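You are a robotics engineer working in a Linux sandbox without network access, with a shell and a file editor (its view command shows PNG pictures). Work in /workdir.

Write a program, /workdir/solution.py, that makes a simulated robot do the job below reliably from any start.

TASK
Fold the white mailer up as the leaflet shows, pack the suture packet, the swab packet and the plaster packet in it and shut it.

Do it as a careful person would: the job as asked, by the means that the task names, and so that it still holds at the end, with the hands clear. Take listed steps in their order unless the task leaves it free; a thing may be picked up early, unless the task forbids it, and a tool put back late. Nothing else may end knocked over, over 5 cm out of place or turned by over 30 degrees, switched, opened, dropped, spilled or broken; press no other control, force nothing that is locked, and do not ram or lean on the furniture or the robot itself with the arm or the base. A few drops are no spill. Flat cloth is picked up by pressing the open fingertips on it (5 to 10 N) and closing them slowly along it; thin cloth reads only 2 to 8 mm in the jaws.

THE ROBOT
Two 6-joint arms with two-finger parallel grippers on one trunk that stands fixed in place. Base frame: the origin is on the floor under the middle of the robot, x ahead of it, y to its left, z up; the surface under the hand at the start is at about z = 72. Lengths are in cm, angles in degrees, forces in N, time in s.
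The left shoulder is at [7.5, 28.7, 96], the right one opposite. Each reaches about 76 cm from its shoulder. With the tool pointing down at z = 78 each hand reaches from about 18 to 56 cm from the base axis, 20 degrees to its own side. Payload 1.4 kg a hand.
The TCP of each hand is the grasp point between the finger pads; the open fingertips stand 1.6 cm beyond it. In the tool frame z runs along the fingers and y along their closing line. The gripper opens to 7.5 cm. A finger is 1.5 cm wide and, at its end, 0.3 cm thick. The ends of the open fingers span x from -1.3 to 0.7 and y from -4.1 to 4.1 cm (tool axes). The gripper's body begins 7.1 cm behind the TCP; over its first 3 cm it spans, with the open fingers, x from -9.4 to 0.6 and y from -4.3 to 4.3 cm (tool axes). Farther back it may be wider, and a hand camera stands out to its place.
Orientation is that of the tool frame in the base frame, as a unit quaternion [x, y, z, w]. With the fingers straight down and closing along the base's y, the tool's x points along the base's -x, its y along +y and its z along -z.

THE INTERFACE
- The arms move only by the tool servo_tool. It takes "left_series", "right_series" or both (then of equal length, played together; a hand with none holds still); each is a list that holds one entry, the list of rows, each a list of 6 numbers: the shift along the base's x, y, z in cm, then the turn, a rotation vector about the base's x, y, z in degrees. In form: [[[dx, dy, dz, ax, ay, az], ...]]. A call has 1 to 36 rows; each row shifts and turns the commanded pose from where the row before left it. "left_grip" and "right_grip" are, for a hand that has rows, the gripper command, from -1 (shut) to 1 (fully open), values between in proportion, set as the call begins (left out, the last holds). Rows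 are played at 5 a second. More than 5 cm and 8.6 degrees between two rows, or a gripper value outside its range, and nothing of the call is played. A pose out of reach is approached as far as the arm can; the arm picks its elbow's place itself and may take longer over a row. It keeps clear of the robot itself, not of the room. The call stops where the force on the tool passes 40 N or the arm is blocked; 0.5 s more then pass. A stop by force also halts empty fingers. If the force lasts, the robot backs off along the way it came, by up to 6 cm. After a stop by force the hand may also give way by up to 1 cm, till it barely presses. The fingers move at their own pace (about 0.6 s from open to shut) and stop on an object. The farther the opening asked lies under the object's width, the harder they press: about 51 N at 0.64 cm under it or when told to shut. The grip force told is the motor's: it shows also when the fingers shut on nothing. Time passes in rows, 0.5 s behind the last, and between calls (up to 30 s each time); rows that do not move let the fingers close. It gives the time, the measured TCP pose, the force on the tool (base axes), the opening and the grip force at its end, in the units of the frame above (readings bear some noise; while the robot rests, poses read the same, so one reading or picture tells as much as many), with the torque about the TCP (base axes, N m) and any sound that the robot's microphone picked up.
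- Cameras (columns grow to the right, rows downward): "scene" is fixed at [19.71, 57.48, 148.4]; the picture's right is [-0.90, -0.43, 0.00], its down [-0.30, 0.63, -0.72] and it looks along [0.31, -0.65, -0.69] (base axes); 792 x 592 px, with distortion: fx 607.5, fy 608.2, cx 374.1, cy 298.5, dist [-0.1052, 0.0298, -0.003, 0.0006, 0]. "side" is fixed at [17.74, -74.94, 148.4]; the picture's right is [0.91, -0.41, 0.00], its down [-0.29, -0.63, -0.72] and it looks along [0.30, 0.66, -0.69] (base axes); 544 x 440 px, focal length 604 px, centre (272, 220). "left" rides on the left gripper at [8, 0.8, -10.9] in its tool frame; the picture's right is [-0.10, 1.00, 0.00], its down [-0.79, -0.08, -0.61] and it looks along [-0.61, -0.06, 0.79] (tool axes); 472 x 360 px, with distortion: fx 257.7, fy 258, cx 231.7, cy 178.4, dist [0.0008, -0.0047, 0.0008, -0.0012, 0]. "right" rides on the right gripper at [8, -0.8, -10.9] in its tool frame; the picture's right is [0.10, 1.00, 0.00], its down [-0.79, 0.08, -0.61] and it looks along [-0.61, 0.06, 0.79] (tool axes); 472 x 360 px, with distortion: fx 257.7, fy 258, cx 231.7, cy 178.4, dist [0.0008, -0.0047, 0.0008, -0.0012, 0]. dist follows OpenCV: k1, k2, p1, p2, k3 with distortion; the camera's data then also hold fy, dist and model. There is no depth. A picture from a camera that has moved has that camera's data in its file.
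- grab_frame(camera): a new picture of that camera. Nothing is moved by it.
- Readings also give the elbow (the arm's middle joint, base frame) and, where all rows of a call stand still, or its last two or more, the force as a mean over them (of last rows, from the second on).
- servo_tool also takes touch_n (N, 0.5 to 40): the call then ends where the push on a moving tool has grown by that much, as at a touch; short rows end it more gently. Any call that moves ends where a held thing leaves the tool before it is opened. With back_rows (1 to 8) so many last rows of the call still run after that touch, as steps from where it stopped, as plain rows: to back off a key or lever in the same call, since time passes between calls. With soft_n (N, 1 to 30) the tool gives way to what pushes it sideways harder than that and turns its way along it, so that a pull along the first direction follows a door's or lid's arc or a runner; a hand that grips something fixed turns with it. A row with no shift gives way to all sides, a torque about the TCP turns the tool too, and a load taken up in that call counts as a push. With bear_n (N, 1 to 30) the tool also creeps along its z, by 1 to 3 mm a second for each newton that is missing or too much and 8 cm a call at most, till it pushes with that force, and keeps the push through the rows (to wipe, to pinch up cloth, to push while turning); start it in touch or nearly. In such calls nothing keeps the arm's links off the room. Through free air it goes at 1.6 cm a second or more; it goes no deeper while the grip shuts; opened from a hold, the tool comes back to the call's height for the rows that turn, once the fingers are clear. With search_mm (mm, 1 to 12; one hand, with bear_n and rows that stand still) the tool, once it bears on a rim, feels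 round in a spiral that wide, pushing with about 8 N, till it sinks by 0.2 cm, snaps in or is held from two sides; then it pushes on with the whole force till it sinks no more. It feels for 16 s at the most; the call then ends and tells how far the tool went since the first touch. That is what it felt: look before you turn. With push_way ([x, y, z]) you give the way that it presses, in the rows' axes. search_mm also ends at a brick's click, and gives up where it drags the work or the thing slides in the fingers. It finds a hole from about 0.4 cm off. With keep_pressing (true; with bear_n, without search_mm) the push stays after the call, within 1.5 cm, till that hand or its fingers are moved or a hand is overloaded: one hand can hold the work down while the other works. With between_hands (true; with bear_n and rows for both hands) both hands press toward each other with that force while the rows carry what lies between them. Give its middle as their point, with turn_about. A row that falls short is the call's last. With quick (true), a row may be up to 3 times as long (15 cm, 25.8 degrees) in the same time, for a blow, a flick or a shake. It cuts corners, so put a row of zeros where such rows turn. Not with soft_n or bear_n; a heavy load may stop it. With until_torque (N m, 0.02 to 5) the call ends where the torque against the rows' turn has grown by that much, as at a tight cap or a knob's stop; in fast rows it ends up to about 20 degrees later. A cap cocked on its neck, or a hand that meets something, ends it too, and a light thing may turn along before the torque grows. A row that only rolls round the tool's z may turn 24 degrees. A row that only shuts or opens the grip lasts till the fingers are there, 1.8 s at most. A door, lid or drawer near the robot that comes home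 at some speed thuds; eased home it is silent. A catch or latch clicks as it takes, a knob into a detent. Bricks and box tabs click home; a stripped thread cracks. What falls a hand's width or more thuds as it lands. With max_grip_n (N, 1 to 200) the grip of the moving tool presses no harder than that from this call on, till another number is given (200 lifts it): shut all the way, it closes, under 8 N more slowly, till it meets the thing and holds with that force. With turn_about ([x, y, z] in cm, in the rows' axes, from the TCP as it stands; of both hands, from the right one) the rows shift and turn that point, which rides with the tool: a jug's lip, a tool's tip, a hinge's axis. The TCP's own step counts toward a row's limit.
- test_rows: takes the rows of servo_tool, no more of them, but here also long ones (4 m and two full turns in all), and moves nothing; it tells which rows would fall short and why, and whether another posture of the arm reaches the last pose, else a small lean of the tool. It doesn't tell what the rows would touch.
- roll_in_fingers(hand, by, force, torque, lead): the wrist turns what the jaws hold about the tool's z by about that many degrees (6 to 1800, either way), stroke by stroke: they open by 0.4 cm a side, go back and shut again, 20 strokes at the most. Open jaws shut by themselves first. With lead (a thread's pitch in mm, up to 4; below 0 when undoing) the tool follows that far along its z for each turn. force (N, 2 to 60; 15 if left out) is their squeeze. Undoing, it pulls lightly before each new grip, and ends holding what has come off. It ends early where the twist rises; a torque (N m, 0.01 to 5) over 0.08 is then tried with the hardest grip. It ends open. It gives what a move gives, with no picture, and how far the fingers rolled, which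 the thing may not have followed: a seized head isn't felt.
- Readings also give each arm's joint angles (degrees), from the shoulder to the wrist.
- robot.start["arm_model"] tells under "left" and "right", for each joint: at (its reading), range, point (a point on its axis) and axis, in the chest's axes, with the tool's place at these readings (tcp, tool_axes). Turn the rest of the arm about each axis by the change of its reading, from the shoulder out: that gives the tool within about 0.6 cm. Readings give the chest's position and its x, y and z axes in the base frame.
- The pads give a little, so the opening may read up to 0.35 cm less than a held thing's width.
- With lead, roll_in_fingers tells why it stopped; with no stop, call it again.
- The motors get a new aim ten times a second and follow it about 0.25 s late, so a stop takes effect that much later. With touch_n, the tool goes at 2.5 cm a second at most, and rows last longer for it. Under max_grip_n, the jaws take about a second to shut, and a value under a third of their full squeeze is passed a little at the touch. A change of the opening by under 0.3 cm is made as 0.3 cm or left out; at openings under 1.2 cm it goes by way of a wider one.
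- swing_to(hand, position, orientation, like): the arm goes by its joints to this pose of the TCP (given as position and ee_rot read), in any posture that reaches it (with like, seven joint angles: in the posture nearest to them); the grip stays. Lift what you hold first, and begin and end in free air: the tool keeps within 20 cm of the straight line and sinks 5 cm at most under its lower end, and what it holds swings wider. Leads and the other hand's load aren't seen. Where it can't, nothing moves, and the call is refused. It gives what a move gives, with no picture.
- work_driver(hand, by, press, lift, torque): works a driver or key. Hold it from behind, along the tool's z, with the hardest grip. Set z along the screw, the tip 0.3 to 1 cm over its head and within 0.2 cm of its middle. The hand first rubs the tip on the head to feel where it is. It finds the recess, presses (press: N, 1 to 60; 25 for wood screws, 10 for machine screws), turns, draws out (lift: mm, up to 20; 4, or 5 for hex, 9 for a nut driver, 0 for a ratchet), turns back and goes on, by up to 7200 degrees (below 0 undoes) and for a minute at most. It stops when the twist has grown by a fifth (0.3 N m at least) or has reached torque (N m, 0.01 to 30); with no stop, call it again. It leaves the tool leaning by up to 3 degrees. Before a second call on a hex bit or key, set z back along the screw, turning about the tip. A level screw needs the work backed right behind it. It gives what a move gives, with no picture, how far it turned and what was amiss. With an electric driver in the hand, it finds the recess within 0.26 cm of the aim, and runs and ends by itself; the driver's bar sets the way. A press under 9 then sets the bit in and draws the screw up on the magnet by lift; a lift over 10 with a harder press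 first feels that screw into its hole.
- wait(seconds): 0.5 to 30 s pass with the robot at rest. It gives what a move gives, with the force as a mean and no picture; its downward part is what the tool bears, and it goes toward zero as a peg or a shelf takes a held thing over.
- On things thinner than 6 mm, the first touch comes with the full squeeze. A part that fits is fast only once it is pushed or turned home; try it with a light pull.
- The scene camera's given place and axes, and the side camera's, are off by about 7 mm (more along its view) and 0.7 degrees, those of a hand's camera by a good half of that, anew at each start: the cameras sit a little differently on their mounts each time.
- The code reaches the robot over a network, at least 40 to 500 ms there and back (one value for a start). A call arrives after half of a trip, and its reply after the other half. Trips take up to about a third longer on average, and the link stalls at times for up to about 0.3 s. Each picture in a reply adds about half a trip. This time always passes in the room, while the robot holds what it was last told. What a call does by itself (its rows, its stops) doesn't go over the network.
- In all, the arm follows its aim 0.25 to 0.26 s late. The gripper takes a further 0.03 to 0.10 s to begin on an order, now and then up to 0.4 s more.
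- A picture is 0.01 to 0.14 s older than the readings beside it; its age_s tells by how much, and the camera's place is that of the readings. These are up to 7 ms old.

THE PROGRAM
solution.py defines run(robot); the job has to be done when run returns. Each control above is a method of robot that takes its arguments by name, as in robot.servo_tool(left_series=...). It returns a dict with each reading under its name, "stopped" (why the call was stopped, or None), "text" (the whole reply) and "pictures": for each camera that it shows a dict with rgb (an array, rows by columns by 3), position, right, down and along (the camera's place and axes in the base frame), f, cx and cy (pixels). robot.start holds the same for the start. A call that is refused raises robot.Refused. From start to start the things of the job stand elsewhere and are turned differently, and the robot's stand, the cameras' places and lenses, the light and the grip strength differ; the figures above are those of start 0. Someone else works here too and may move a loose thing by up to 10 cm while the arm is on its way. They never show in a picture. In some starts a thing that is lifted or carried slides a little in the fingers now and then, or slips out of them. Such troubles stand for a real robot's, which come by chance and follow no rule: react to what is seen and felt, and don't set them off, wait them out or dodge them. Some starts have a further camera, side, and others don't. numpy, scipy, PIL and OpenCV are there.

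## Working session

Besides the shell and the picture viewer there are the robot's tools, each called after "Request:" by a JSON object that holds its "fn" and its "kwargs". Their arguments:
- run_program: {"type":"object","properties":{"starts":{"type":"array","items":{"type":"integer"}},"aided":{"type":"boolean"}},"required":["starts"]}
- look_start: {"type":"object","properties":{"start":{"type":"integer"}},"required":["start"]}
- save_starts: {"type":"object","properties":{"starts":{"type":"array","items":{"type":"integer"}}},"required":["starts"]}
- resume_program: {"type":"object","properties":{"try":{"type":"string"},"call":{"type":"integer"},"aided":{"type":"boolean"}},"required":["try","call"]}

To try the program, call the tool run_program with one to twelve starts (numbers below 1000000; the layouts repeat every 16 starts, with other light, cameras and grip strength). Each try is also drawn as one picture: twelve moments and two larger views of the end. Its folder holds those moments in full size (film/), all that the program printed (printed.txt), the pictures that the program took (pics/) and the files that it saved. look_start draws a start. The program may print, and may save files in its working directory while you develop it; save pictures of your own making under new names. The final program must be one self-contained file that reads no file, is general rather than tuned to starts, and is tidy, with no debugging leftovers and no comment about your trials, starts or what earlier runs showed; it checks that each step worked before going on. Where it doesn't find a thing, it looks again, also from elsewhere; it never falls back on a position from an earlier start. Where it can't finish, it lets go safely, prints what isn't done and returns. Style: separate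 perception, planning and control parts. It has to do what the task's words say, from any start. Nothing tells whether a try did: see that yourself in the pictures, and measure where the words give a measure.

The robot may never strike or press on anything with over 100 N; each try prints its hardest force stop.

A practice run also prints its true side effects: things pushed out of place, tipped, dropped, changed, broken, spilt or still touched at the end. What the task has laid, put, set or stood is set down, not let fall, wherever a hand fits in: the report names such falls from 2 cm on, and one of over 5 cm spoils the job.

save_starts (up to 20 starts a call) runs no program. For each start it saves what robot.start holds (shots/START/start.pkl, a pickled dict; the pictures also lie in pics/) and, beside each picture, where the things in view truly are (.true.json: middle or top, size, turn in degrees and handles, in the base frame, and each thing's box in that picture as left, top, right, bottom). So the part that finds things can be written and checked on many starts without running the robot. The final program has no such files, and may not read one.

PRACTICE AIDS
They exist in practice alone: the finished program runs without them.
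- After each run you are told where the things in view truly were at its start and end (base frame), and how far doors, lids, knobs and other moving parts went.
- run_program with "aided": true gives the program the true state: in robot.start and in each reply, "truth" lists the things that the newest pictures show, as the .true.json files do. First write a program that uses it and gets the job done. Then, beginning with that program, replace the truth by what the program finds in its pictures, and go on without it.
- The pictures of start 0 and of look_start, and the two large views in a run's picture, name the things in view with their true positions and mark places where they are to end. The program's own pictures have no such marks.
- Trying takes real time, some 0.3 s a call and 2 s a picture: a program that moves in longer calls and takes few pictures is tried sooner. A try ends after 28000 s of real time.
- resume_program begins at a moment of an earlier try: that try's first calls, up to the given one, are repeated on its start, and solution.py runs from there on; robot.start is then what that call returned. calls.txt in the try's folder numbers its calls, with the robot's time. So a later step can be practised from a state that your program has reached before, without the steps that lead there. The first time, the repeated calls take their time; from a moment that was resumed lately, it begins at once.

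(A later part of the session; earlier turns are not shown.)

```bash
cd /workdir; ls; wc -l src/*; cat src/60_moves*
```

```text
build.py
dev
pics
runs
shots
solution.py
src
start0
tmp
tools_mosaic.py
    73 src/00_head.py
   134 src/10_model.py
   153 src/20_arm.py
   263 src/30_see.py
   145 src/33_track.py
   126 src/35_table.py
   326 src/40_plan.py
   188 src/50_ctl.py
   396 src/60_moves.py
   350 src/70_job.py
  2154 total
# ======================================================================================
# Control: the moves of the hands on the mailer and the packets
# ======================================================================================

SIDE_WALL_U = -1.5      # where the fingers work on a side wall, clear of the standing lid
LID_V = -1.5            # ... and on the lid
ROLLING = 3.2           # the opening of fingers that roll a side wall over
DOUBLE_WALL = 0.94      # the thickness of a rolled side wall


class Moves:
    def __init__(self, robot):
        self.crew = Crew(robot)
        self.mailer, self.pins = None, {}

    def place(self, side):
        return Place(self.mailer, side)

    def pinch_fold(self, pinch, now):
        """Rolls up a flap that is folded by `now`, without pulling on the rest of the blank."""
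        crew, side, root = self.crew, pinch.side, pinch.root(now)
        hand, dip = crew.hands[side], 4 if now < 5 else -1

        def pressing(share, opening, force=24, pace=STEADY, dip=0):
            return pinch.waypoint(self.mailer, root, share, opening, force, pace, dip)

        first = pressing(0, OPEN, 0, SLOW, dip)
        crew.swing(raised(first, 8), openings={side: OPEN})
        crew.approach(raised(first, 1.5))
        crew.follow(first, replace(first, push=24 * DOWN))
        root[:2] = self.place(side).local(hand.point(first.at))[:2]
        crew.follow(pressing(0, OPEN - 0.6, pace=0.1, dip=dip), openings={side: 0},
                    max_grip_n=pinch.bite if now < 5 else 9, rest=3)
        if now < 20:
            crew.follow(pressing(0.5, hand.opening - 0.3), pressing(1, hand.opening - 0.8, 16))
        else:
            for share in (0.17, 0.33, 0.5, 0.67, 0.83, 1, 1, 1, 1, 1):
                narrower = max(hand.opening - 0.9, 0)
                crew.follow(pressing(share, max(hand.opening - 0.5, 0), 24 - 8 * share), openings={side: narrower}, max_grip_n=12)
        for share, force in ((0.9, 5), (0.7, 2), (0.4, 0)):
            wider = min(hand.opening + 2, OPEN)
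            crew.follow(pressing(share, wider, force, 2), openings={side: wider}, max_grip_n=200)
            root += 0.3 * pinch.inward
        crew.follow(raised(pressing(0.2, OPEN, 0), 1.5), raised(pressing(0.1, OPEN, 0, 2), 9), openings={side: OPEN})
        self.stand_by(side)

    def stand_by(self, *sides):
        mailer = facing_robot(self.mailer, 8)
        self.crew.swing(*(standby(Place(mailer, side)) for side in sides), openings=dict.fromkeys(sides, OPEN))

    def pin(self, side, point, turn, force=20, opening=0):
        """Holds the mailer down with the fingertips."""
        crew, at = self.crew, self.place(side)
        goal = at(point, turn, SLOW, at=lowest(turn))
        crew.swing(raised(goal, 12), openings={side: opening})
        crew.approach(replace(raised(goal, 1.5), pace=STEADY))
        crew.follow(goal, replace(goal, push=force * DOWN))
        self.pins[side] = point, turn, goal.at, force

    def unpin(self, side):
        _, turn, corner, _ = self.pins.pop(side)
        at = self.place(side)
        goal = at(at.local(self.crew.hands[side].point(corner)), turn, SLOW, at=corner)
        self.crew.follow(goal, raised(goal, 1.5), replace(raised(goal, 12), pace=FAST))
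        self.stand_by(side)

    @contextmanager
    def holding(self, side, let_go):
        """While one hand holds, the other works. After trouble, that one backs off before the first lets go."""
        try:
            yield
        except Trouble:
            self.back_off(-side)
            raise
        finally:
            let_go(side)

    def pinned(self, side, *how):
        self.pin(side, *how)
        return self.holding(side, self.unpin)

    def push_along(self, there, back):
        side = there[0].side
        self.crew.swing(there[0], openings={side: 0})
        self.crew.follow(*there, rest=4)
        self.crew.follow(*back)
        self.stand_by(side)

    def drag(self, side, shift):
        """Presses the fingertips on the middle of the flat blank and draws it along the table."""
        turn = posture(145)
        self.pin(side, MIDDLE, rotation([0, 0, -side * self.mailer.yaw]) @ turn, 10, OPEN)
        first = Waypoint(side, self.crew.hands[side].point(lowest(turn)), self.crew.hands[side].pose()[1],
                         9 * DOWN + 3 * unit(shift), lowest(turn), 0.8)
        last = replace(first, point=first.point + shift)
        self.mailer = self.mailer.moved_to(*self.mailer.pose + 0.8 * shift)
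        self.crew.follow(first, last, replace(last, push=3 * DOWN))
        self.unpin(side)

    def look_from(self, *poses):
        """The views of the hands' cameras from these poses."""
        views = []
        for goal in poses:
            self.crew.swing(goal, openings={goal.side: OPEN})
            views.append(self.crew.look(goal.side))
        return views

    def come_over_ears(self, side):
        at = self.place(side)
        self.crew.swing(at((-4, 19, 16), posture(180, 10, -30)), at((-2, 14, 11), EDGES_DOWN), openings={side: OPEN})

    def press_ears(self, side, force=19):
        """Presses the edges of the open fingers on both ears. Gives a move that draws the walls to some folds by them."""
        crew, at, hand = self.crew, self.place(side), self.crew.hands[side]
        first, opening = on_ears(at, (90, 90), 0)
        crew.approach(replace(raised(first, 1.2), pace=STEADY), openings={side: opening}, max_grip_n=200)
        crew.follow(first, replace(first, push=0.7 * force * DOWN))
        higher = np.clip(hand.point(EDGE)[2] - first.point[2], -0.5, 0.5)

        def draw(walls, share=1.0):
            goal, width = on_ears(at, walls, share)
            crew.follow(replace(raised(goal, higher), push=force * DOWN), openings={side: width}, max_grip_n=15)

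        return draw

    def lift_off_ears(self, side):
        at, hand = self.place(side), self.crew.hands[side]
        goal = at(at.local(hand.point(EDGE)), EDGES_DOWN, SLOW, at=EDGE)
        self.crew.follow(goal, replace(raised(goal, max(TABLE_Z + 9 - goal.point[2], 0)), pace=0.7))

    def let_go_of_ears(self, side):
        at = self.place(side)
        self.lift_off_ears(side)
        self.crew.follow(at((-2, 14, 11), EDGES_DOWN, 2))
        self.crew.swing(at((-4, 19, 16), posture(180, 10, -30)))
        self.stand_by(side)

    def lift_side_wall(self, side):
        """Takes the inner wall by its faces and lifts it, which raises the outer wall."""
        crew, at = self.crew, self.place(side)
        outer, top, inner = (part(side, name) for name in ("outer wall", "wall top", "inner wall"))
        now, bent = self.mailer.folds[outer], self.mailer.bend(side)

        def at_wall(rise, bend, lever, gap=0.0, opening=0.0, pace=STEADY):
            turn = posture(180, 28, max(rise + bend, 35) - 90)
            point = at.behind(inner, (SIDE_WALL_U, 16.3 + lever), gap, {outer: rise, top: 0, inner: bend})
            return at(np.maximum(point, [-np.inf, -np.inf, 0.7]), turn, pace, at=fingertip(turn, -1, opening))

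        bend = max(bent, 35 - now)
        first = at_wall(now, bent, 8.5, 1.5, 3.2)
        crew.swing(raised(first, 6), openings={side: 3.2})
        crew.approach(raised(first, 1.5))
        crew.follow(first, at_wall(now, bent, 5.2, 1.2, 3.2), at_wall(now, bend, 4.5, 0, 3.2), at_wall(now, bend, 2.5, 0, 3.2))
        crew.follow(at_wall(now + 12, bend, 2.5, opening=0.3), openings={side: 0}, max_grip_n=12, rest=3)
        if crew.hands[side].opening < 0.1:
            raise Trouble("the inner wall is not between the fingers")
        most = np.clip(105 - bent, 50, 72)
        crew.follow(*(at_wall(rise, min(np.interp(rise, (15, most), (bend, max(bent, 20))), 112 - rise), 2.5, opening=0.3)
                      for rise in steps(min(now + 20, most), most, 10)))
        crew.follow(at_wall(40, max(bent, 15), 3.5, 0.5, 4), openings={side: 4}, max_grip_n=200)
        crew.follow(at_wall(40, max(bent, 15), 9, 1.5, 4, 2))
        self.stand_by(side)

    def astride(self, side, v, z, force=0, pace=0.7):
        """Waypoint of fingers on both sides of a side wall."""
        return self.place(side)((SIDE_WALL_U, v, z), posture(180, 28), pace, force * DOWN)

    def on_outer_wall(self, side, v, z, lean, inward=0, down=0, pace=0.5):
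        """Waypoint of the lower one of two leaning fingers; the upper one reaches over the wall's top."""
        turn = posture(180, 28, -lean)
        return self.place(side)((SIDE_WALL_U, v, z), turn, pace, (0, -inward, -down), fingertip(turn, -1, ROLLING))

    def roll_side_wall(self, side):
        """Pushes the outer wall upright and begins to roll the inner wall over the ears."""
        crew, at, outer = self.crew, self.place(side), part(side, "outer wall")
        now, leaning = self.mailer.folds[outer], posture(180, 28, -58)
        name, v, finger = (outer, 14.5, -1) if self.mailer.bend(side) > 80 else (part(side, "inner wall"), 18.5, 1)
        up = [at(at.behind(name, (SIDE_WALL_U, v), 0.1, {outer: rise}), leaning, at=fingertip(leaning, finger, ROLLING))
              for rise in steps(now, max(now, 80), 15)]
        outside = replace(up[0], point=up[0].point + at.axes @ [0, 2.5, 0.5], pace=2)
        crew.swing(backed(outside, 5), openings={side: ROLLING})
        crew.approach(outside)
        crew.follow(*up, self.on_outer_wall(side, 9.4, 5.2, 58, 2), rest=2, max_grip_n=200)

    def press_ridge(self, side):
        """The upper finger presses right on the wall's narrow top, so that its crease gives and not only the inner wall's."""
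        crew, on_ridge = self.crew, self.on_outer_wall(side, 9.6, 3.6, 58, 0, 12)
        crew.follow(self.on_outer_wall(side, 9.6, 4.5, 58, 0, 6), on_ridge)
        _, v, z = self.place(side).local(crew.hands[side].point(on_ridge.at))
        crew.follow(self.on_outer_wall(side, v, z - 0.4, 58, 1.5, 29), rest=2)
        crew.follow(self.on_outer_wall(side, 9.5, 3.4, 55, 0, 6, 2), self.on_outer_wall(side, 9.6, 3, 25, 0, 2, STEADY))

    def stroke_side_wall(self, side, squeeze):
        """Squeezes the two layers of a side wall together and slides down them, which draws the tabs into their slots."""
        crew = self.crew
        crew.follow(self.astride(side, 8.7, 1.6), openings={side: 2})
        crew.follow(self.astride(side, 9, 1.6), openings={side: 1.5})
        crew.squeeze(side, DOUBLE_WALL, squeeze)
        crew.follow(self.astride(side, 9, 1.3, 2 * squeeze), rest=3)
        crew.follow(self.astride(side, 9, crew.hands[side].point()[2] - TABLE_Z, 5))

    def seat_side_wall(self, side):
        """Works on a rolled side wall till its tabs click home. Tells whether both did."""
        crew, home = self.crew, self.crew.clicks + 2
        for attempt in range(3):
            if attempt:
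                crew.follow(self.astride(side, 8.4, 2.2), openings={side: ROLLING})
                crew.follow(self.on_outer_wall(side, 9.6, 3.4, 25, 1, pace=STEADY), self.on_outer_wall(side, 9.4, 5, 58, 2, pace=STEADY))
            self.press_ridge(side)
            crew.follow(self.astride(side, 8.2, 1.6))
            for squeeze in (11, 14):
                if crew.clicks < home:
                    self.stroke_side_wall(side, squeeze)
            if crew.clicks >= home:
                break
        for opening, v in ((3.5, 8.7), (5.5, 8.5), (OPEN, 8.5)):
            crew.follow(self.astride(side, v, 2.8), openings={side: opening})
        crew.follow(self.astride(side, 8.5, 7), self.astride(side, 9, 11), self.astride(side, 14, 14, pace=FAST))
        return crew.clicks >= home

    def slide(self, way, arrived):
        """Takes the standing front wall between the fingers and slides the mailer along by it."""
        crew, first, last = self.crew, way[0], way[-1]
        crew.swing(raised(first, 8), openings={first.side: 5})
        crew.approach(replace(backed(first, 4), pace=2), first)
        if not 0.1 < crew.grip(first.side, 0, 25) < 1:
            raise Trouble("the front wall is not between the fingers")
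        self.mailer = arrived
        crew.follow(*(raised(goal, 0.2) for goal in way), last)
        crew.grip(first.side, 5, rest=2)
        crew.follow(backed(last, 4), replace(raised(last, 8), pace=FAST))

    def check_hold(self, side, packet):
        if abs(self.crew.hands[side].opening - packet.width) > 0.8:
            raise Trouble(f"the {packet.name} is not in the fingers")

    def take_packet(self, packet, grasp):
        crew = self.crew
        crew.approach(replace(backed(grasp, 3), pace=2))
        crew.follow(grasp)
        crew.grip(grasp.side, 0, 10)
        self.check_hold(grasp.side, packet)
        crew.follow(raised(grasp, 4))
        self.check_hold(grasp.side, packet)

    def set_down(self, packet, goal):
        crew = self.crew
        crew.approach(replace(raised(goal, 4), pace=2))
        self.check_hold(goal.side, packet)
        crew.follow(goal)
        crew.grip(goal.side, OPEN, 10, rest=2)
        crew.follow(raised(goal, 3), replace(backed(goal, 9), pace=2))

    def rake(self, side, packet):
        """Draws a packet that is too far off toward the hand's shoulder."""
        x, y, _ = [packet.x, packet.y, 0] - self.crew.hands[side].arm.points[0]
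        at, turn = Place(Mailer(packet.x, packet.y, np.degrees(np.arctan2(y, x))), side), posture(180, 44)
        far = max(at.local(corner)[0] for corner in packet.corners())
        behind, near = at((far + 2, 0, 0.8), turn), at((far - 9, 0, 0.8), turn)
        self.crew.swing(backed(raised(behind, 4), 8), raised(behind, 4), openings={side: 3})
        self.crew.follow(behind, near, raised(near, 8))
        x, y, _ = at((-9, 0, 0), turn).point
        return replace(packet, x=x, y=y)

    def put_in(self, side, packet, pitch):
        """Lays the packet that a hand holds into the box, at its level."""
        crew, at, turn = self.crew, self.place(side), posture(90, max(pitch, -5), 17)
        above = at((-1, 0.5, 11), turn, 2, at=PADS)
        crew.swing(at((-3, 27, 11), turn, at=PADS))
        self.check_hold(side, packet)
        crew.approach(above)
        self.check_hold(side, packet)
        crew.follow(at((1.5 - 0.2 * packet.level, 0.5, 1.9 + packet.level), turn, at=PADS))
        crew.grip(side, packet.width + 0.8, 10, rest=2)
        crew.follow(replace(above, pace=STEADY))

    def look_inside(self, side):
        crew, at, turn = self.crew, self.place(side), posture(90, 13, 15)
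        crew.follow(at((-1.5, 0.5, 12), turn, 2, at=PADS), openings={side: 5.5}, max_grip_n=200)
        view = crew.look(side)
        crew.follow(at((-3, 16, 14), turn, FAST, at=PADS))
        return view

    def on_tuck_flap(self, side, fold, lid=None, gap=0.0, v=2, push=(0, 0, 0), pace=STEADY):
        """Waypoint of fingers that hold the tuck flap from above, if it and the lid were folded so."""
        at, folds = self.place(side), self.mailer.folds
        lid = folds[LID] if lid is None else lid
        point = at.behind(TUCK, (23.3 + gap, v), -CARD / 2, {TUCK: fold, LID: lid})
        return at(point, posture(90, 15, folds[BACK] + lid + fold - 90), pace, push)

    def hold_lid(self, side):
        """Comes to the tuck flap from the side, edge on, and grips it."""
        crew, now = self.crew, self.mailer.folds[TUCK]
        crew.swing(self.place(side)((0, 19, 22), posture(90, 15)), self.on_tuck_flap(side, now, gap=2, v=15), openings={side: 5})
        crew.approach(self.on_tuck_flap(side, now, gap=2, v=11.5))
        crew.follow(self.on_tuck_flap(side, now, gap=2, v=4, pace=1.5), self.on_tuck_flap(side, now))
        if crew.grip(side, 0, 40) < 0.1:
            raise Trouble("the tuck flap is not between the fingers")
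        crew.follow(self.on_tuck_flap(side, now, push=8 * DOWN))

    def let_go_of_lid(self, side, fold, lid=None):
        crew = self.crew
        crew.follow(self.on_tuck_flap(side, fold, lid))
        crew.grip(side, 4.5, rest=2)
        crew.follow(self.on_tuck_flap(side, fold, lid, 2.5, 3), self.on_tuck_flap(side, fold, lid, 2.5, 16, pace=2))
        crew.swing(self.place(side)((-2, 19, 21), posture(90, 15)))
        self.stand_by(side)

    def bend_tuck_flap(self, side):
        """With the tuck flap in the fingers: folds it, then eases the lid's stiff crease by leaning the lid forward."""
        now, lid = self.mailer.folds["tuck flap"], self.mailer.folds["lid"]
        self.crew.follow(*(self.on_tuck_flap(side, fold, np.interp(fold, (40, 120), (lid, -28)), push=np.interp(fold, (30, 60), (8, 2)) * DOWN)
                           for fold in [*steps(now, 120, 10), 90, 65]))
        self.crew.follow(*(self.on_tuck_flap(side, 58 - 0.6 * fold, max(fold, lid), push=(-onward, 0, -4))
                           for fold, onward in ((0, 0), (10, 3), (20, 3), (30, 2), (38, 1))))
        self.let_go_of_lid(side, 56, max(16, lid))

    def pin_side_wall(self, side, force=16):
        """Holds the box down with one fingertip on top of a side wall; the other one finds the wall's outer face."""
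        crew, at, turn = self.crew, self.place(side), posture(180, 28, -50)
        goal = at((1, 8.7, HEIGHT + CARD), turn, SLOW, at=fingertip(turn, 1, 1.2))
        crew.swing(replace(goal, point=goal.point + at.axes @ [0, 6, 5]), openings={side: 1.2})
        crew.approach(replace(goal, point=goal.point + at.axes @ [0, 1.2, 0.5], pace=STEADY))
        crew.follow(goal, replace(goal, push=(at.axes @ [0, -1, -force])))

    def let_go_of_side_wall(self, side):
        at, hand = self.place(side), self.crew.hands[side]
        goal = Waypoint(side, hand.point(), hand.pose()[1], np.zeros(3), TIP, SLOW)
        self.crew.follow(goal, *(replace(goal, point=goal.point + at.axes @ shift, pace=pace)
                                 for shift, pace in (([0, 0.8, 0.1], SLOW), ([0, 2.5, 0.6], STEADY), ([0, 7, 5], FAST))),
                         openings={side: 2})
        self.stand_by(side)

    def on_lid(self, side, lid, lean, opening, gap=0.0, force=3):
        """Waypoint of the rear finger on the lid, if that leant by `lid` from the upright."""
        at, turn = self.place(side), posture(90, 15, lean)
        point = at.behind("lid", (17.5, LID_V), gap, {"lid": lid + 90 - self.mailer.folds["back wall"]})
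        return at(point, turn, 0.6, force * DOWN, fingertip(turn, -1, opening))

    def lower_lid(self, side, radius=9.55):
        """One finger keeps the tuck flap bent just enough to pass the front wall while the other brings the lid down."""
        crew, at, hand = self.crew, self.place(side), self.crew.hands[side]
        back = self.mailer.folds["back wall"] - 90
        now, bent = back + self.mailer.folds["lid"], self.mailer.folds["tuck flap"]
        hinge = at.behind("lid", (11.72, LID_V), -CARD / 2, {})

        def polar(which):
            u, _, z = at.local(hand.point(fingertip(hand.pose()[1], which, hand.opening) * [1, side, 1])) - hinge
            return np.hypot(u, z), np.degrees(np.arctan2(-u, z))

        turn, widest = posture(90, 15), 5.8
        over = [at(at.behind("tuck flap", (26.4, LID_V), 0, {"tuck flap": fold, "lid": now - back + 0.15 * (fold - bent)}),
                   turn, 0.6, rotation([0, -30, 0]) @ [0, 0, -2], fingertip(turn, 1, widest)) for fold in steps(bent, 108, 12)]
        first = replace(over[0], push=np.zeros(3))
        crew.swing(replace(first, point=first.point + at.axes @ [0, 12, 2.5]), openings={side: widest})
        crew.approach(replace(raised(first, 2), pace=2))
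        crew.follow(first, *over[1:])
        inward, onward = 2.3, 1.5
        for angles in ((52, 60, 68, 75, 81, 85, 85), (75, 70, 70, 81, 85, 85)):
            for angle in angles:
                turn, about_hinge = posture(90, 15, np.clip(angle - 66, 0, 14)), rotation([0, -angle, 0])
                opening = max(hand.opening - 0.4, 4.4)
                crew.follow(at(hinge + about_hinge @ [0, 0, radius], turn, 0.7, about_hinge @ [-onward, 0, -inward],
                               fingertip(turn, 1, opening)), openings={side: opening})
                distance, reached = polar(1)
                inward = np.clip(inward + 1.2 * (distance - radius) - 0.15, -1, 4.5)
                onward = np.clip(onward + 0.3 * (angle - reached), 0, 7)
            if polar(-1)[1] > 61:
                break
            radius, inward, onward = radius - 0.5, inward + 0.5, 1.5
        else:
            raise Trouble("the lid does not come down")
        crew.follow(self.on_lid(side, 71, 14, 5.4, force=6), openings={side: 5.4})
        crew.follow(self.on_lid(side, 74, 3, 6, force=6), self.on_lid(side, 78, 0, 7, force=6), openings={side: 7})

    def press_lid_home(self, side):
        shut = self.on_lid(side, 90, 0, 7)
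        self.crew.follow(shut, replace(shut, push=12 * DOWN), rest=3)
        self.crew.follow(shut, self.on_lid(side, 90, 0, 7, 2, 0), replace(self.on_lid(side, 90, 0, 7, 10, 0), pace=2))
        self.stand_by(side)

    def back_off(self, *sides):
        """Lets go of whatever these hands hold or press, and takes them up and out of the way."""
        for side in sides:
            hand = self.crew.hands[side]
            hand.forget_plan()
            here = Waypoint(side, hand.point(), hand.pose()[1], np.zeros(3), TIP, STEADY)
            clear = backed(here, 4)
            clear = replace(raised(clear, max(TABLE_Z + 14 - clear.point[2], 0)), pace=2)
            opening = min(hand.opening + 2.5, OPEN)
            for goal in (here, backed(here, 4), clear) if here.point[2] < TABLE_Z + 16 else ():
                with suppress(Trouble):
                    self.crew.follow(goal, openings={side: opening}, max_grip_n=200)
        for side in sorted(sides, key=lambda side: -side * self.crew.hands[side].point()[1]):
            with suppress(Trouble):
                self.stand_by(side)
```

```bash
cd /workdir; cat src/70_job*
```

```text
# ======================================================================================
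# The job
# ======================================================================================

SIDE_PIN = (0, 18, CARD), posture(90, 38), 22, OPEN     # on a side wall that still lies flat
FLOOR_PIN = (-1, 3.6, CARD), posture(90, 30, 8), 15


class Job(Moves):
    def __init__(self, robot):
        super().__init__(robot)
        self.station = None     # the pose (x, y, yaw) in which the mailer is worked on
        self.bare = None        # the cells of the table's map on which a packet may be put
        self.packets = {packet.name: packet for packet in PACKETS}      # those outside the box
        self.doubts = dict.fromkeys(SIDES, 3)       # goes that a side wall gets while its tabs aren't heard to click
        self.stirred = {}       # creases that were worked on since the last survey, and their likely folds

    def fold(self, name):
        return self.mailer.folds[name]

    def do(self):
        self.achieve("finding the blank", lambda: self.station is not None, self.get_bearings)
        for side in SIDES:
            self.work("creasing an inner wall", lambda: self.mailer.bend(side) > 15, self.crease_inner_wall, side, tries=5)
        self.work("raising the front wall", lambda: self.fold(FRONT) > 72, self.raise_front_wall)
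        self.work("raising the back wall", lambda: self.fold(BACK) > 70, self.raise_back_wall, tries=5)
        self.station[0] = max(self.station[0], LEAST_X)
        for side in SIDES:
            self.work("folding the ears in", lambda: not self.open_ears(side), self.fold_ears, side)
        for side in (RIGHT, LEFT):
            self.work("locking a side wall", lambda: self.is_seated(side), self.lock_side_wall, side, tries=6)
        for name in list(self.packets):
            self.work(f"packing the {name}", lambda: name not in self.packets, self.pack, name, tries=6)
        self.work("shutting the lid", self.is_shut, self.shut)

    def achieve(self, what, done, step, *arguments, tries=4):
        """Repeats a step till its result is seen."""
        for _ in range(tries):
            if done():
                return
            try:
                step(*arguments)
            except Trouble as trouble:
                print(f"{what}: {trouble}")
                self.recover()
        if not done():
            raise GiveUp(what)

    def work(self, what, done, step, *arguments, tries=4):
        """The same for a step that needs the mailer at the work place."""
        def in_place():
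            self.achieve("laying the mailer straight", self.is_in_place, self.put_in_place, tries=12)
            step(*arguments)

        self.achieve(what, done, in_place, tries=tries)

    def recover(self):
        if self.station is not None:
            self.back_off(*SIDES)
            try:
                self.survey(*SIDES)
            except Trouble as trouble:
                raise GiveUp("finding the mailer again") from trouble

    # ---- Looking

    def get_bearings(self):
        """Finds the blank, calibrates the arms and cameras on it, and chooses the work place."""
        crew = self.crew
        crew.swing(*map(parked, SIDES), openings=dict.fromkeys(SIDES, OPEN))
        blank = self.search_blank()
        views = [self.look_from(*calibration_looks(blank, side), parked(side)) for side in SIDES]
        self.mailer = calibrate_arms([crew.hands[side].arm for side in SIDES], views, blank)
        if self.mailer is None:
            raise Trouble("the hands' cameras disagree about the blank")
        for name in crew.fixed_cameras:
            view = crew.look(name)
            aim_roughly(view, self.mailer, 3.2)
            if fit_edges([view], self.mailer, (8, 5, 3, 3), camera=(1, 1)).support.sum() > 100:
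                crew.fixed_poses[name] = view.position, view.axes
        views = self.look_over_table()
        self.bare = bare_table(views, self.mailer) | cells_under([packet.corners() for packet in self.known_packets()], 3)
        edge = max(table_edge(view, self.mailer) for view in views)
        self.bare &= MAP_X > edge + 1
        self.station = np.array([np.clip(edge + HALF_DEPTH + 1, 36, 43), 0, 0])
        self.stand_by(*SIDES)
        self.survey(*SIDES)

    def search_blank(self):
        fits = [find_blank(self.crew.look(name)) for name in self.crew.fixed_cameras]
        if max(fit.support.sum() for fit in fits) < 120:
            fits += [find_blank(view) for side in SIDES for view in self.look_from(*table_looks(side))]
        best = max(fits, key=lambda fit: fit.support.sum())
        if best.support.sum() < 60:
            raise Trouble("the blank is not in sight")
        return best.mailer

    def look_over_table(self):
        """Notes where the packets are that can be seen from afar; gives the hands' views."""
        views = [view for side in SIDES for view in self.look_from(*table_looks(side))]
        fixed = [self.crew.look(name) for name in self.crew.fixed_poses]
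        for name, packet in self.packets.items():
            found, _ = min((find_packet(view, packet) for view in views + fixed), key=lambda match: match[1])
            self.packets[name] = found or replace(packet, x=np.nan)
        return views

    def survey(self, *sides):
        """Measures the mailer's place and folds with the cameras of these hands, which stand by."""
        views = [self.crew.look(side) for side in sides]
        fit = track_mailer(views, self.mailer, self.stirred)
        if fit.share < 0.62 and len(sides) > 1:
            views += self.look_from(*(second_look(facing_robot(self.mailer), side) for side in sides))
            self.stand_by(*sides)
            fit = track_mailer(views, self.mailer, self.stirred)
        if fit.share < 0.5:
            raise Trouble("the mailer is not seen clearly")
        self.mailer, self.stirred = fit.mailer, {}

    # ---- The packets

    def known_packets(self):
        return [packet for packet in self.packets.values() if not np.isnan(packet.x)]

    def reach_for(self, name):
        """Brings a hand over a packet, till its camera shows the packet where it was expected. Gives the grasp."""
        for _ in range(6):
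            if np.isnan(self.packets[name].x):
                self.look_over_table()
            packet = self.packets[name]
            if np.isnan(packet.x):
                raise Trouble(f"the {name} is not in sight")
            side = LEFT if packet.y > 0 else RIGHT
            arm = self.crew.hands[side].arm
            grasp = packet_grasp(arm, side, packet)
            if grasp is None:
                self.packets[name] = self.rake(side, packet)
                continue
            found, misfit = find_packet(*self.look_from(backed(grasp[0], 9)), packet)
            self.packets[name] = found or replace(packet, x=np.nan)
            if found and np.hypot(found.x - packet.x, found.y - packet.y) < (1.5 if misfit < 0.3 else 0.7):
                if abs(wrapped(found.yaw - packet.yaw, 180)) < 12:
                    return moved_along(grasp[0], packet, found), grasp[1]
        raise Trouble(f"the {name} can't be reached")

    @contextmanager
    def carrying(self, name):
        """Holds a packet; if the way fails with the packet still in the fingers, it is put back."""
        grasp, pitch = self.reach_for(name)
        packet = self.packets[name]
        try:
            self.take_packet(packet, grasp)
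            yield grasp, pitch
        except Trouble:
            if abs(self.crew.hands[grasp.side].opening - packet.width) < 0.8:
                self.crew.swing(raised(grasp, 9))
                self.set_down(packet, grasp)
            raise

    def move_aside(self, name, needed):
        with self.carrying(name) as (grasp, pitch):
            side, packet = grasp.side, self.packets[name]
            others = [other for other in self.known_packets() if other.name != name]
            spot = packet_spot(self.crew.hands[side].arm, side, packet, pitch, needed, others, self.bare)
            self.set_down(packet, laid_down(side, spot, pitch))
            self.packets[name] = spot
        self.crew.swing(parked(side))

    def pack(self, name):
        side, level = LEFT, CARD + PACKET_HEIGHT * (len(PACKETS) - len(self.packets))
        try:
            with self.carrying(name) as (grasp, pitch):
                side = grasp.side
                self.crew.follow(replace(raised(grasp, 9), pace=2))
                self.put_in(side, replace(self.packets[name], level=level), pitch)
        except Trouble as trouble:
            print(f"packing the {name}: {trouble}")
            self.recover()
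        if shows_inside(self.look_inside(side), self.mailer, replace(self.packets[name], level=level)):
            del self.packets[name]
        self.stand_by(*SIDES)
        self.survey(*SIDES)

    # ---- The work place

    def is_in_place(self):
        """The side walls are locked in a narrower range of places than the rest of the work needs."""
        x, y, yaw = self.mailer.pose - self.station
        slack = 1.7 if all(map(self.is_seated, SIDES)) else 1
        return self.fold(FRONT) > 55 and -1 < x < 1.6 * slack and abs(y) < 2.5 * slack and abs(wrapped(yaw)) < 5.5 * slack

    def put_in_place(self):
        """One step toward the work place: the way is cleared, the front wall raised, and the mailer slid by that."""
        needed = needed_room(self.mailer, self.station)
        in_the_way = [name for name in self.packets if self.is_in_the_way(name, needed)]
        for name in in_the_way:
            self.achieve(f"moving the {name} aside", lambda: not self.is_in_the_way(name, needed), self.move_aside, name, needed)
        if not in_the_way:
            arms = {side: hand.arm for side, hand in self.crew.hands.items()}
            if self.fold(FRONT) > 55:
                way, arrived = slide_by_front_wall(arms, self.mailer, self.station)
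                self.make_room_for(way[0].side)
                self.slide(way, arrived)
            elif pinch := front_wall_pinch(arms, self.mailer):
                self.make_room_for(pinch.side)
                self.stirred[FRONT] = 23 if self.fold(FRONT) < 15 else 80
                self.pinch_fold(pinch, self.fold(FRONT))
            else:
                side = LEFT if self.mailer.y > 0 else RIGHT
                self.make_room_for(side)
                self.drag(side, np.r_[[self.station[0] - 4, 8 * side] - facing_robot(self.mailer).pose[:2], 0])
        self.stand_by(*SIDES)
        self.survey(*SIDES)

    def make_room_for(self, side):
        self.crew.swing(parked(-side))

    def is_in_the_way(self, name, needed):
        packet = self.packets[name]
        return np.isnan(packet.x) or lies_in(packet, needed)

    # ---- Folding

    def crease_inner_wall(self, side):
        """While the wall lies flat: bends it up a little, so that a finger gets under it later."""
        self.stirred[part(side, "inner wall")] = 22
        self.pinch_fold(Pinch(side, (0, 16.3), 180, 1, 6.2, pitch=(5, 10), most_inset=0.6, bite=12), self.mailer.bend(side))
        self.survey(side)

    def push(self, side, way, name, likely):
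        self.stirred[name] = likely
        self.push_along(*way(self.place(side)))
        self.survey(side)

    def raise_front_wall(self):
        with self.pinned(RIGHT, *SIDE_PIN):
            self.push(LEFT, front_wall_way, FRONT, 80)

    def raise_back_wall(self):
        with self.pinned(RIGHT, *SIDE_PIN):
            if self.fold(BACK) < 8:
                self.stirred[BACK] = 15
                self.pinch_fold(Pinch(LEFT, (HALF_DEPTH, 10.8), 90, 1, 6.0, tilt=42), self.fold(BACK))
                self.survey(LEFT)
            if self.fold(BACK) >= 8:
                self.push(LEFT, back_wall_way, BACK, 78)
        self.survey(*SIDES)

    def open_ears(self, side):
        return [name for name in ("front ear", "back ear") if self.fold(part(side, name)) < 66]

    def fold_ears(self, side):
        with self.pinned(-side, *(FLOOR_PIN if self.mailer.is_locked(-side) else SIDE_PIN)):
            for name in self.open_ears(side):
                self.push(side, front_ear_way if name == "front ear" else back_ear_way, part(side, name), 78)
        self.survey(*SIDES)

    def draw_walls_square(self, side):
        """Draws the front and back walls up by a side's ears. Lifts the fingers again if they have slipped too far."""
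        draw, aims = self.press_ears(side), np.full(2, 90.0)
        ears = [part(side, "front ear"), part(side, "back ear")]
        for share in (0.33, 0.67):
            draw(aims, share)
        for _ in range(4):
            draw(aims)
            self.stirred.update({FRONT: 87, BACK: 87, **dict.fromkeys(ears, 82)})
            self.survey(-side)
            short = 89 - np.array([self.fold(FRONT), self.fold(BACK)])
            if np.abs(short).max() < 2.2:
                return True
            if short.max() > 10 or self.crew.hands[side].opening < 2.2:
                break
            aims += np.clip(short, -4, 7)
        self.lift_off_ears(side)
        self.stirred.update(dict.fromkeys([FRONT, BACK, *ears], 76))
        self.survey(-side)
        return False

    @contextmanager
    def walls_square(self, side):
        self.come_over_ears(side)
        with self.holding(side, self.let_go_of_ears):
            if not any(self.draw_walls_square(side) for _ in range(3)):
                raise Trouble("the walls don't come square")
            yield

    def raise_side_wall(self, side):
        with self.pinned(-side, *FLOOR_PIN):
            self.stirred.update({part(side, "outer wall"): 32, part(side, "inner wall"): self.fold(part(side, "inner wall"))})
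            self.lift_side_wall(side)
        self.survey(*SIDES)

    def is_seated(self, side):
        return self.mailer.is_locked(side) and self.doubts[side] <= 0

    def lock_side_wall(self, side):
        outer, top, inner = (part(side, name) for name in ("outer wall", "wall top", "inner wall"))
        for other in SIDES:
            if self.fold(part(other, "outer wall")) < 20:
                self.work("folding the ears in", lambda: not self.open_ears(other), self.fold_ears, other)
        self.work("raising a side wall", lambda: self.fold(outer) > 18, self.raise_side_wall, side)
        with self.pinned(-side, *FLOOR_PIN) if self.mailer.is_locked(-side) else self.walls_square(-side):
            self.stirred.update({outer: 90, top: 90, inner: 90})
            self.roll_side_wall(side)
            self.mailer = self.mailer.with_folds({outer: 51, top: 42, inner: 66})   # unless it locks
            self.doubts[side] -= 3 if self.seat_side_wall(side) else 1
            self.stand_by(side)
        self.stirred.update({FRONT: 84, BACK: 84})
        self.survey(*SIDES)

    # ---- Shutting

    def is_shut(self):
        return self.fold(BACK) + self.fold(LID) > 174 and self.fold(TUCK) > 75

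    def fold_wing(self, side):
        self.hold_lid(-side)
        self.stirred.update({LID: self.fold(LID), part(side, "lid wing"): 94})
        with self.holding(-side, lambda holder: self.let_go_of_lid(holder, self.fold(TUCK))):
            self.push_along(*wing_way(self.place(side)))
        self.survey(*SIDES)

    def fold_tuck_flap(self):
        self.pin_side_wall(RIGHT)
        with self.holding(RIGHT, self.let_go_of_side_wall):
            self.hold_lid(LEFT)
            self.stirred.update({LID: 15, TUCK: 54})
            self.bend_tuck_flap(LEFT)
        self.survey(*SIDES)

    def shut(self):
        for side in SIDES:
            self.work("folding a wing in", lambda: self.fold(part(side, "lid wing")) > 86, self.fold_wing, side)
        self.work("folding the tuck flap", lambda: self.fold(TUCK) > 40, self.fold_tuck_flap)
        self.pin_side_wall(RIGHT)
        self.stirred.update({LID: 91, TUCK: 90})
        with self.holding(RIGHT, self.let_go_of_side_wall):
            self.lower_lid(LEFT)
        self.press_lid_home(LEFT)
        self.survey(*SIDES)


def run(robot):
    job = Job(robot)
    try:
        job.do()
        print("The mailer is folded, packed and shut.")
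    except GiveUp as step:
        print(f"Not done: {step}, and what comes after it.")
    with suppress(Trouble):
        job.crew.swing(*map(parked, SIDES), openings=dict.fromkeys(SIDES, OPEN))
```

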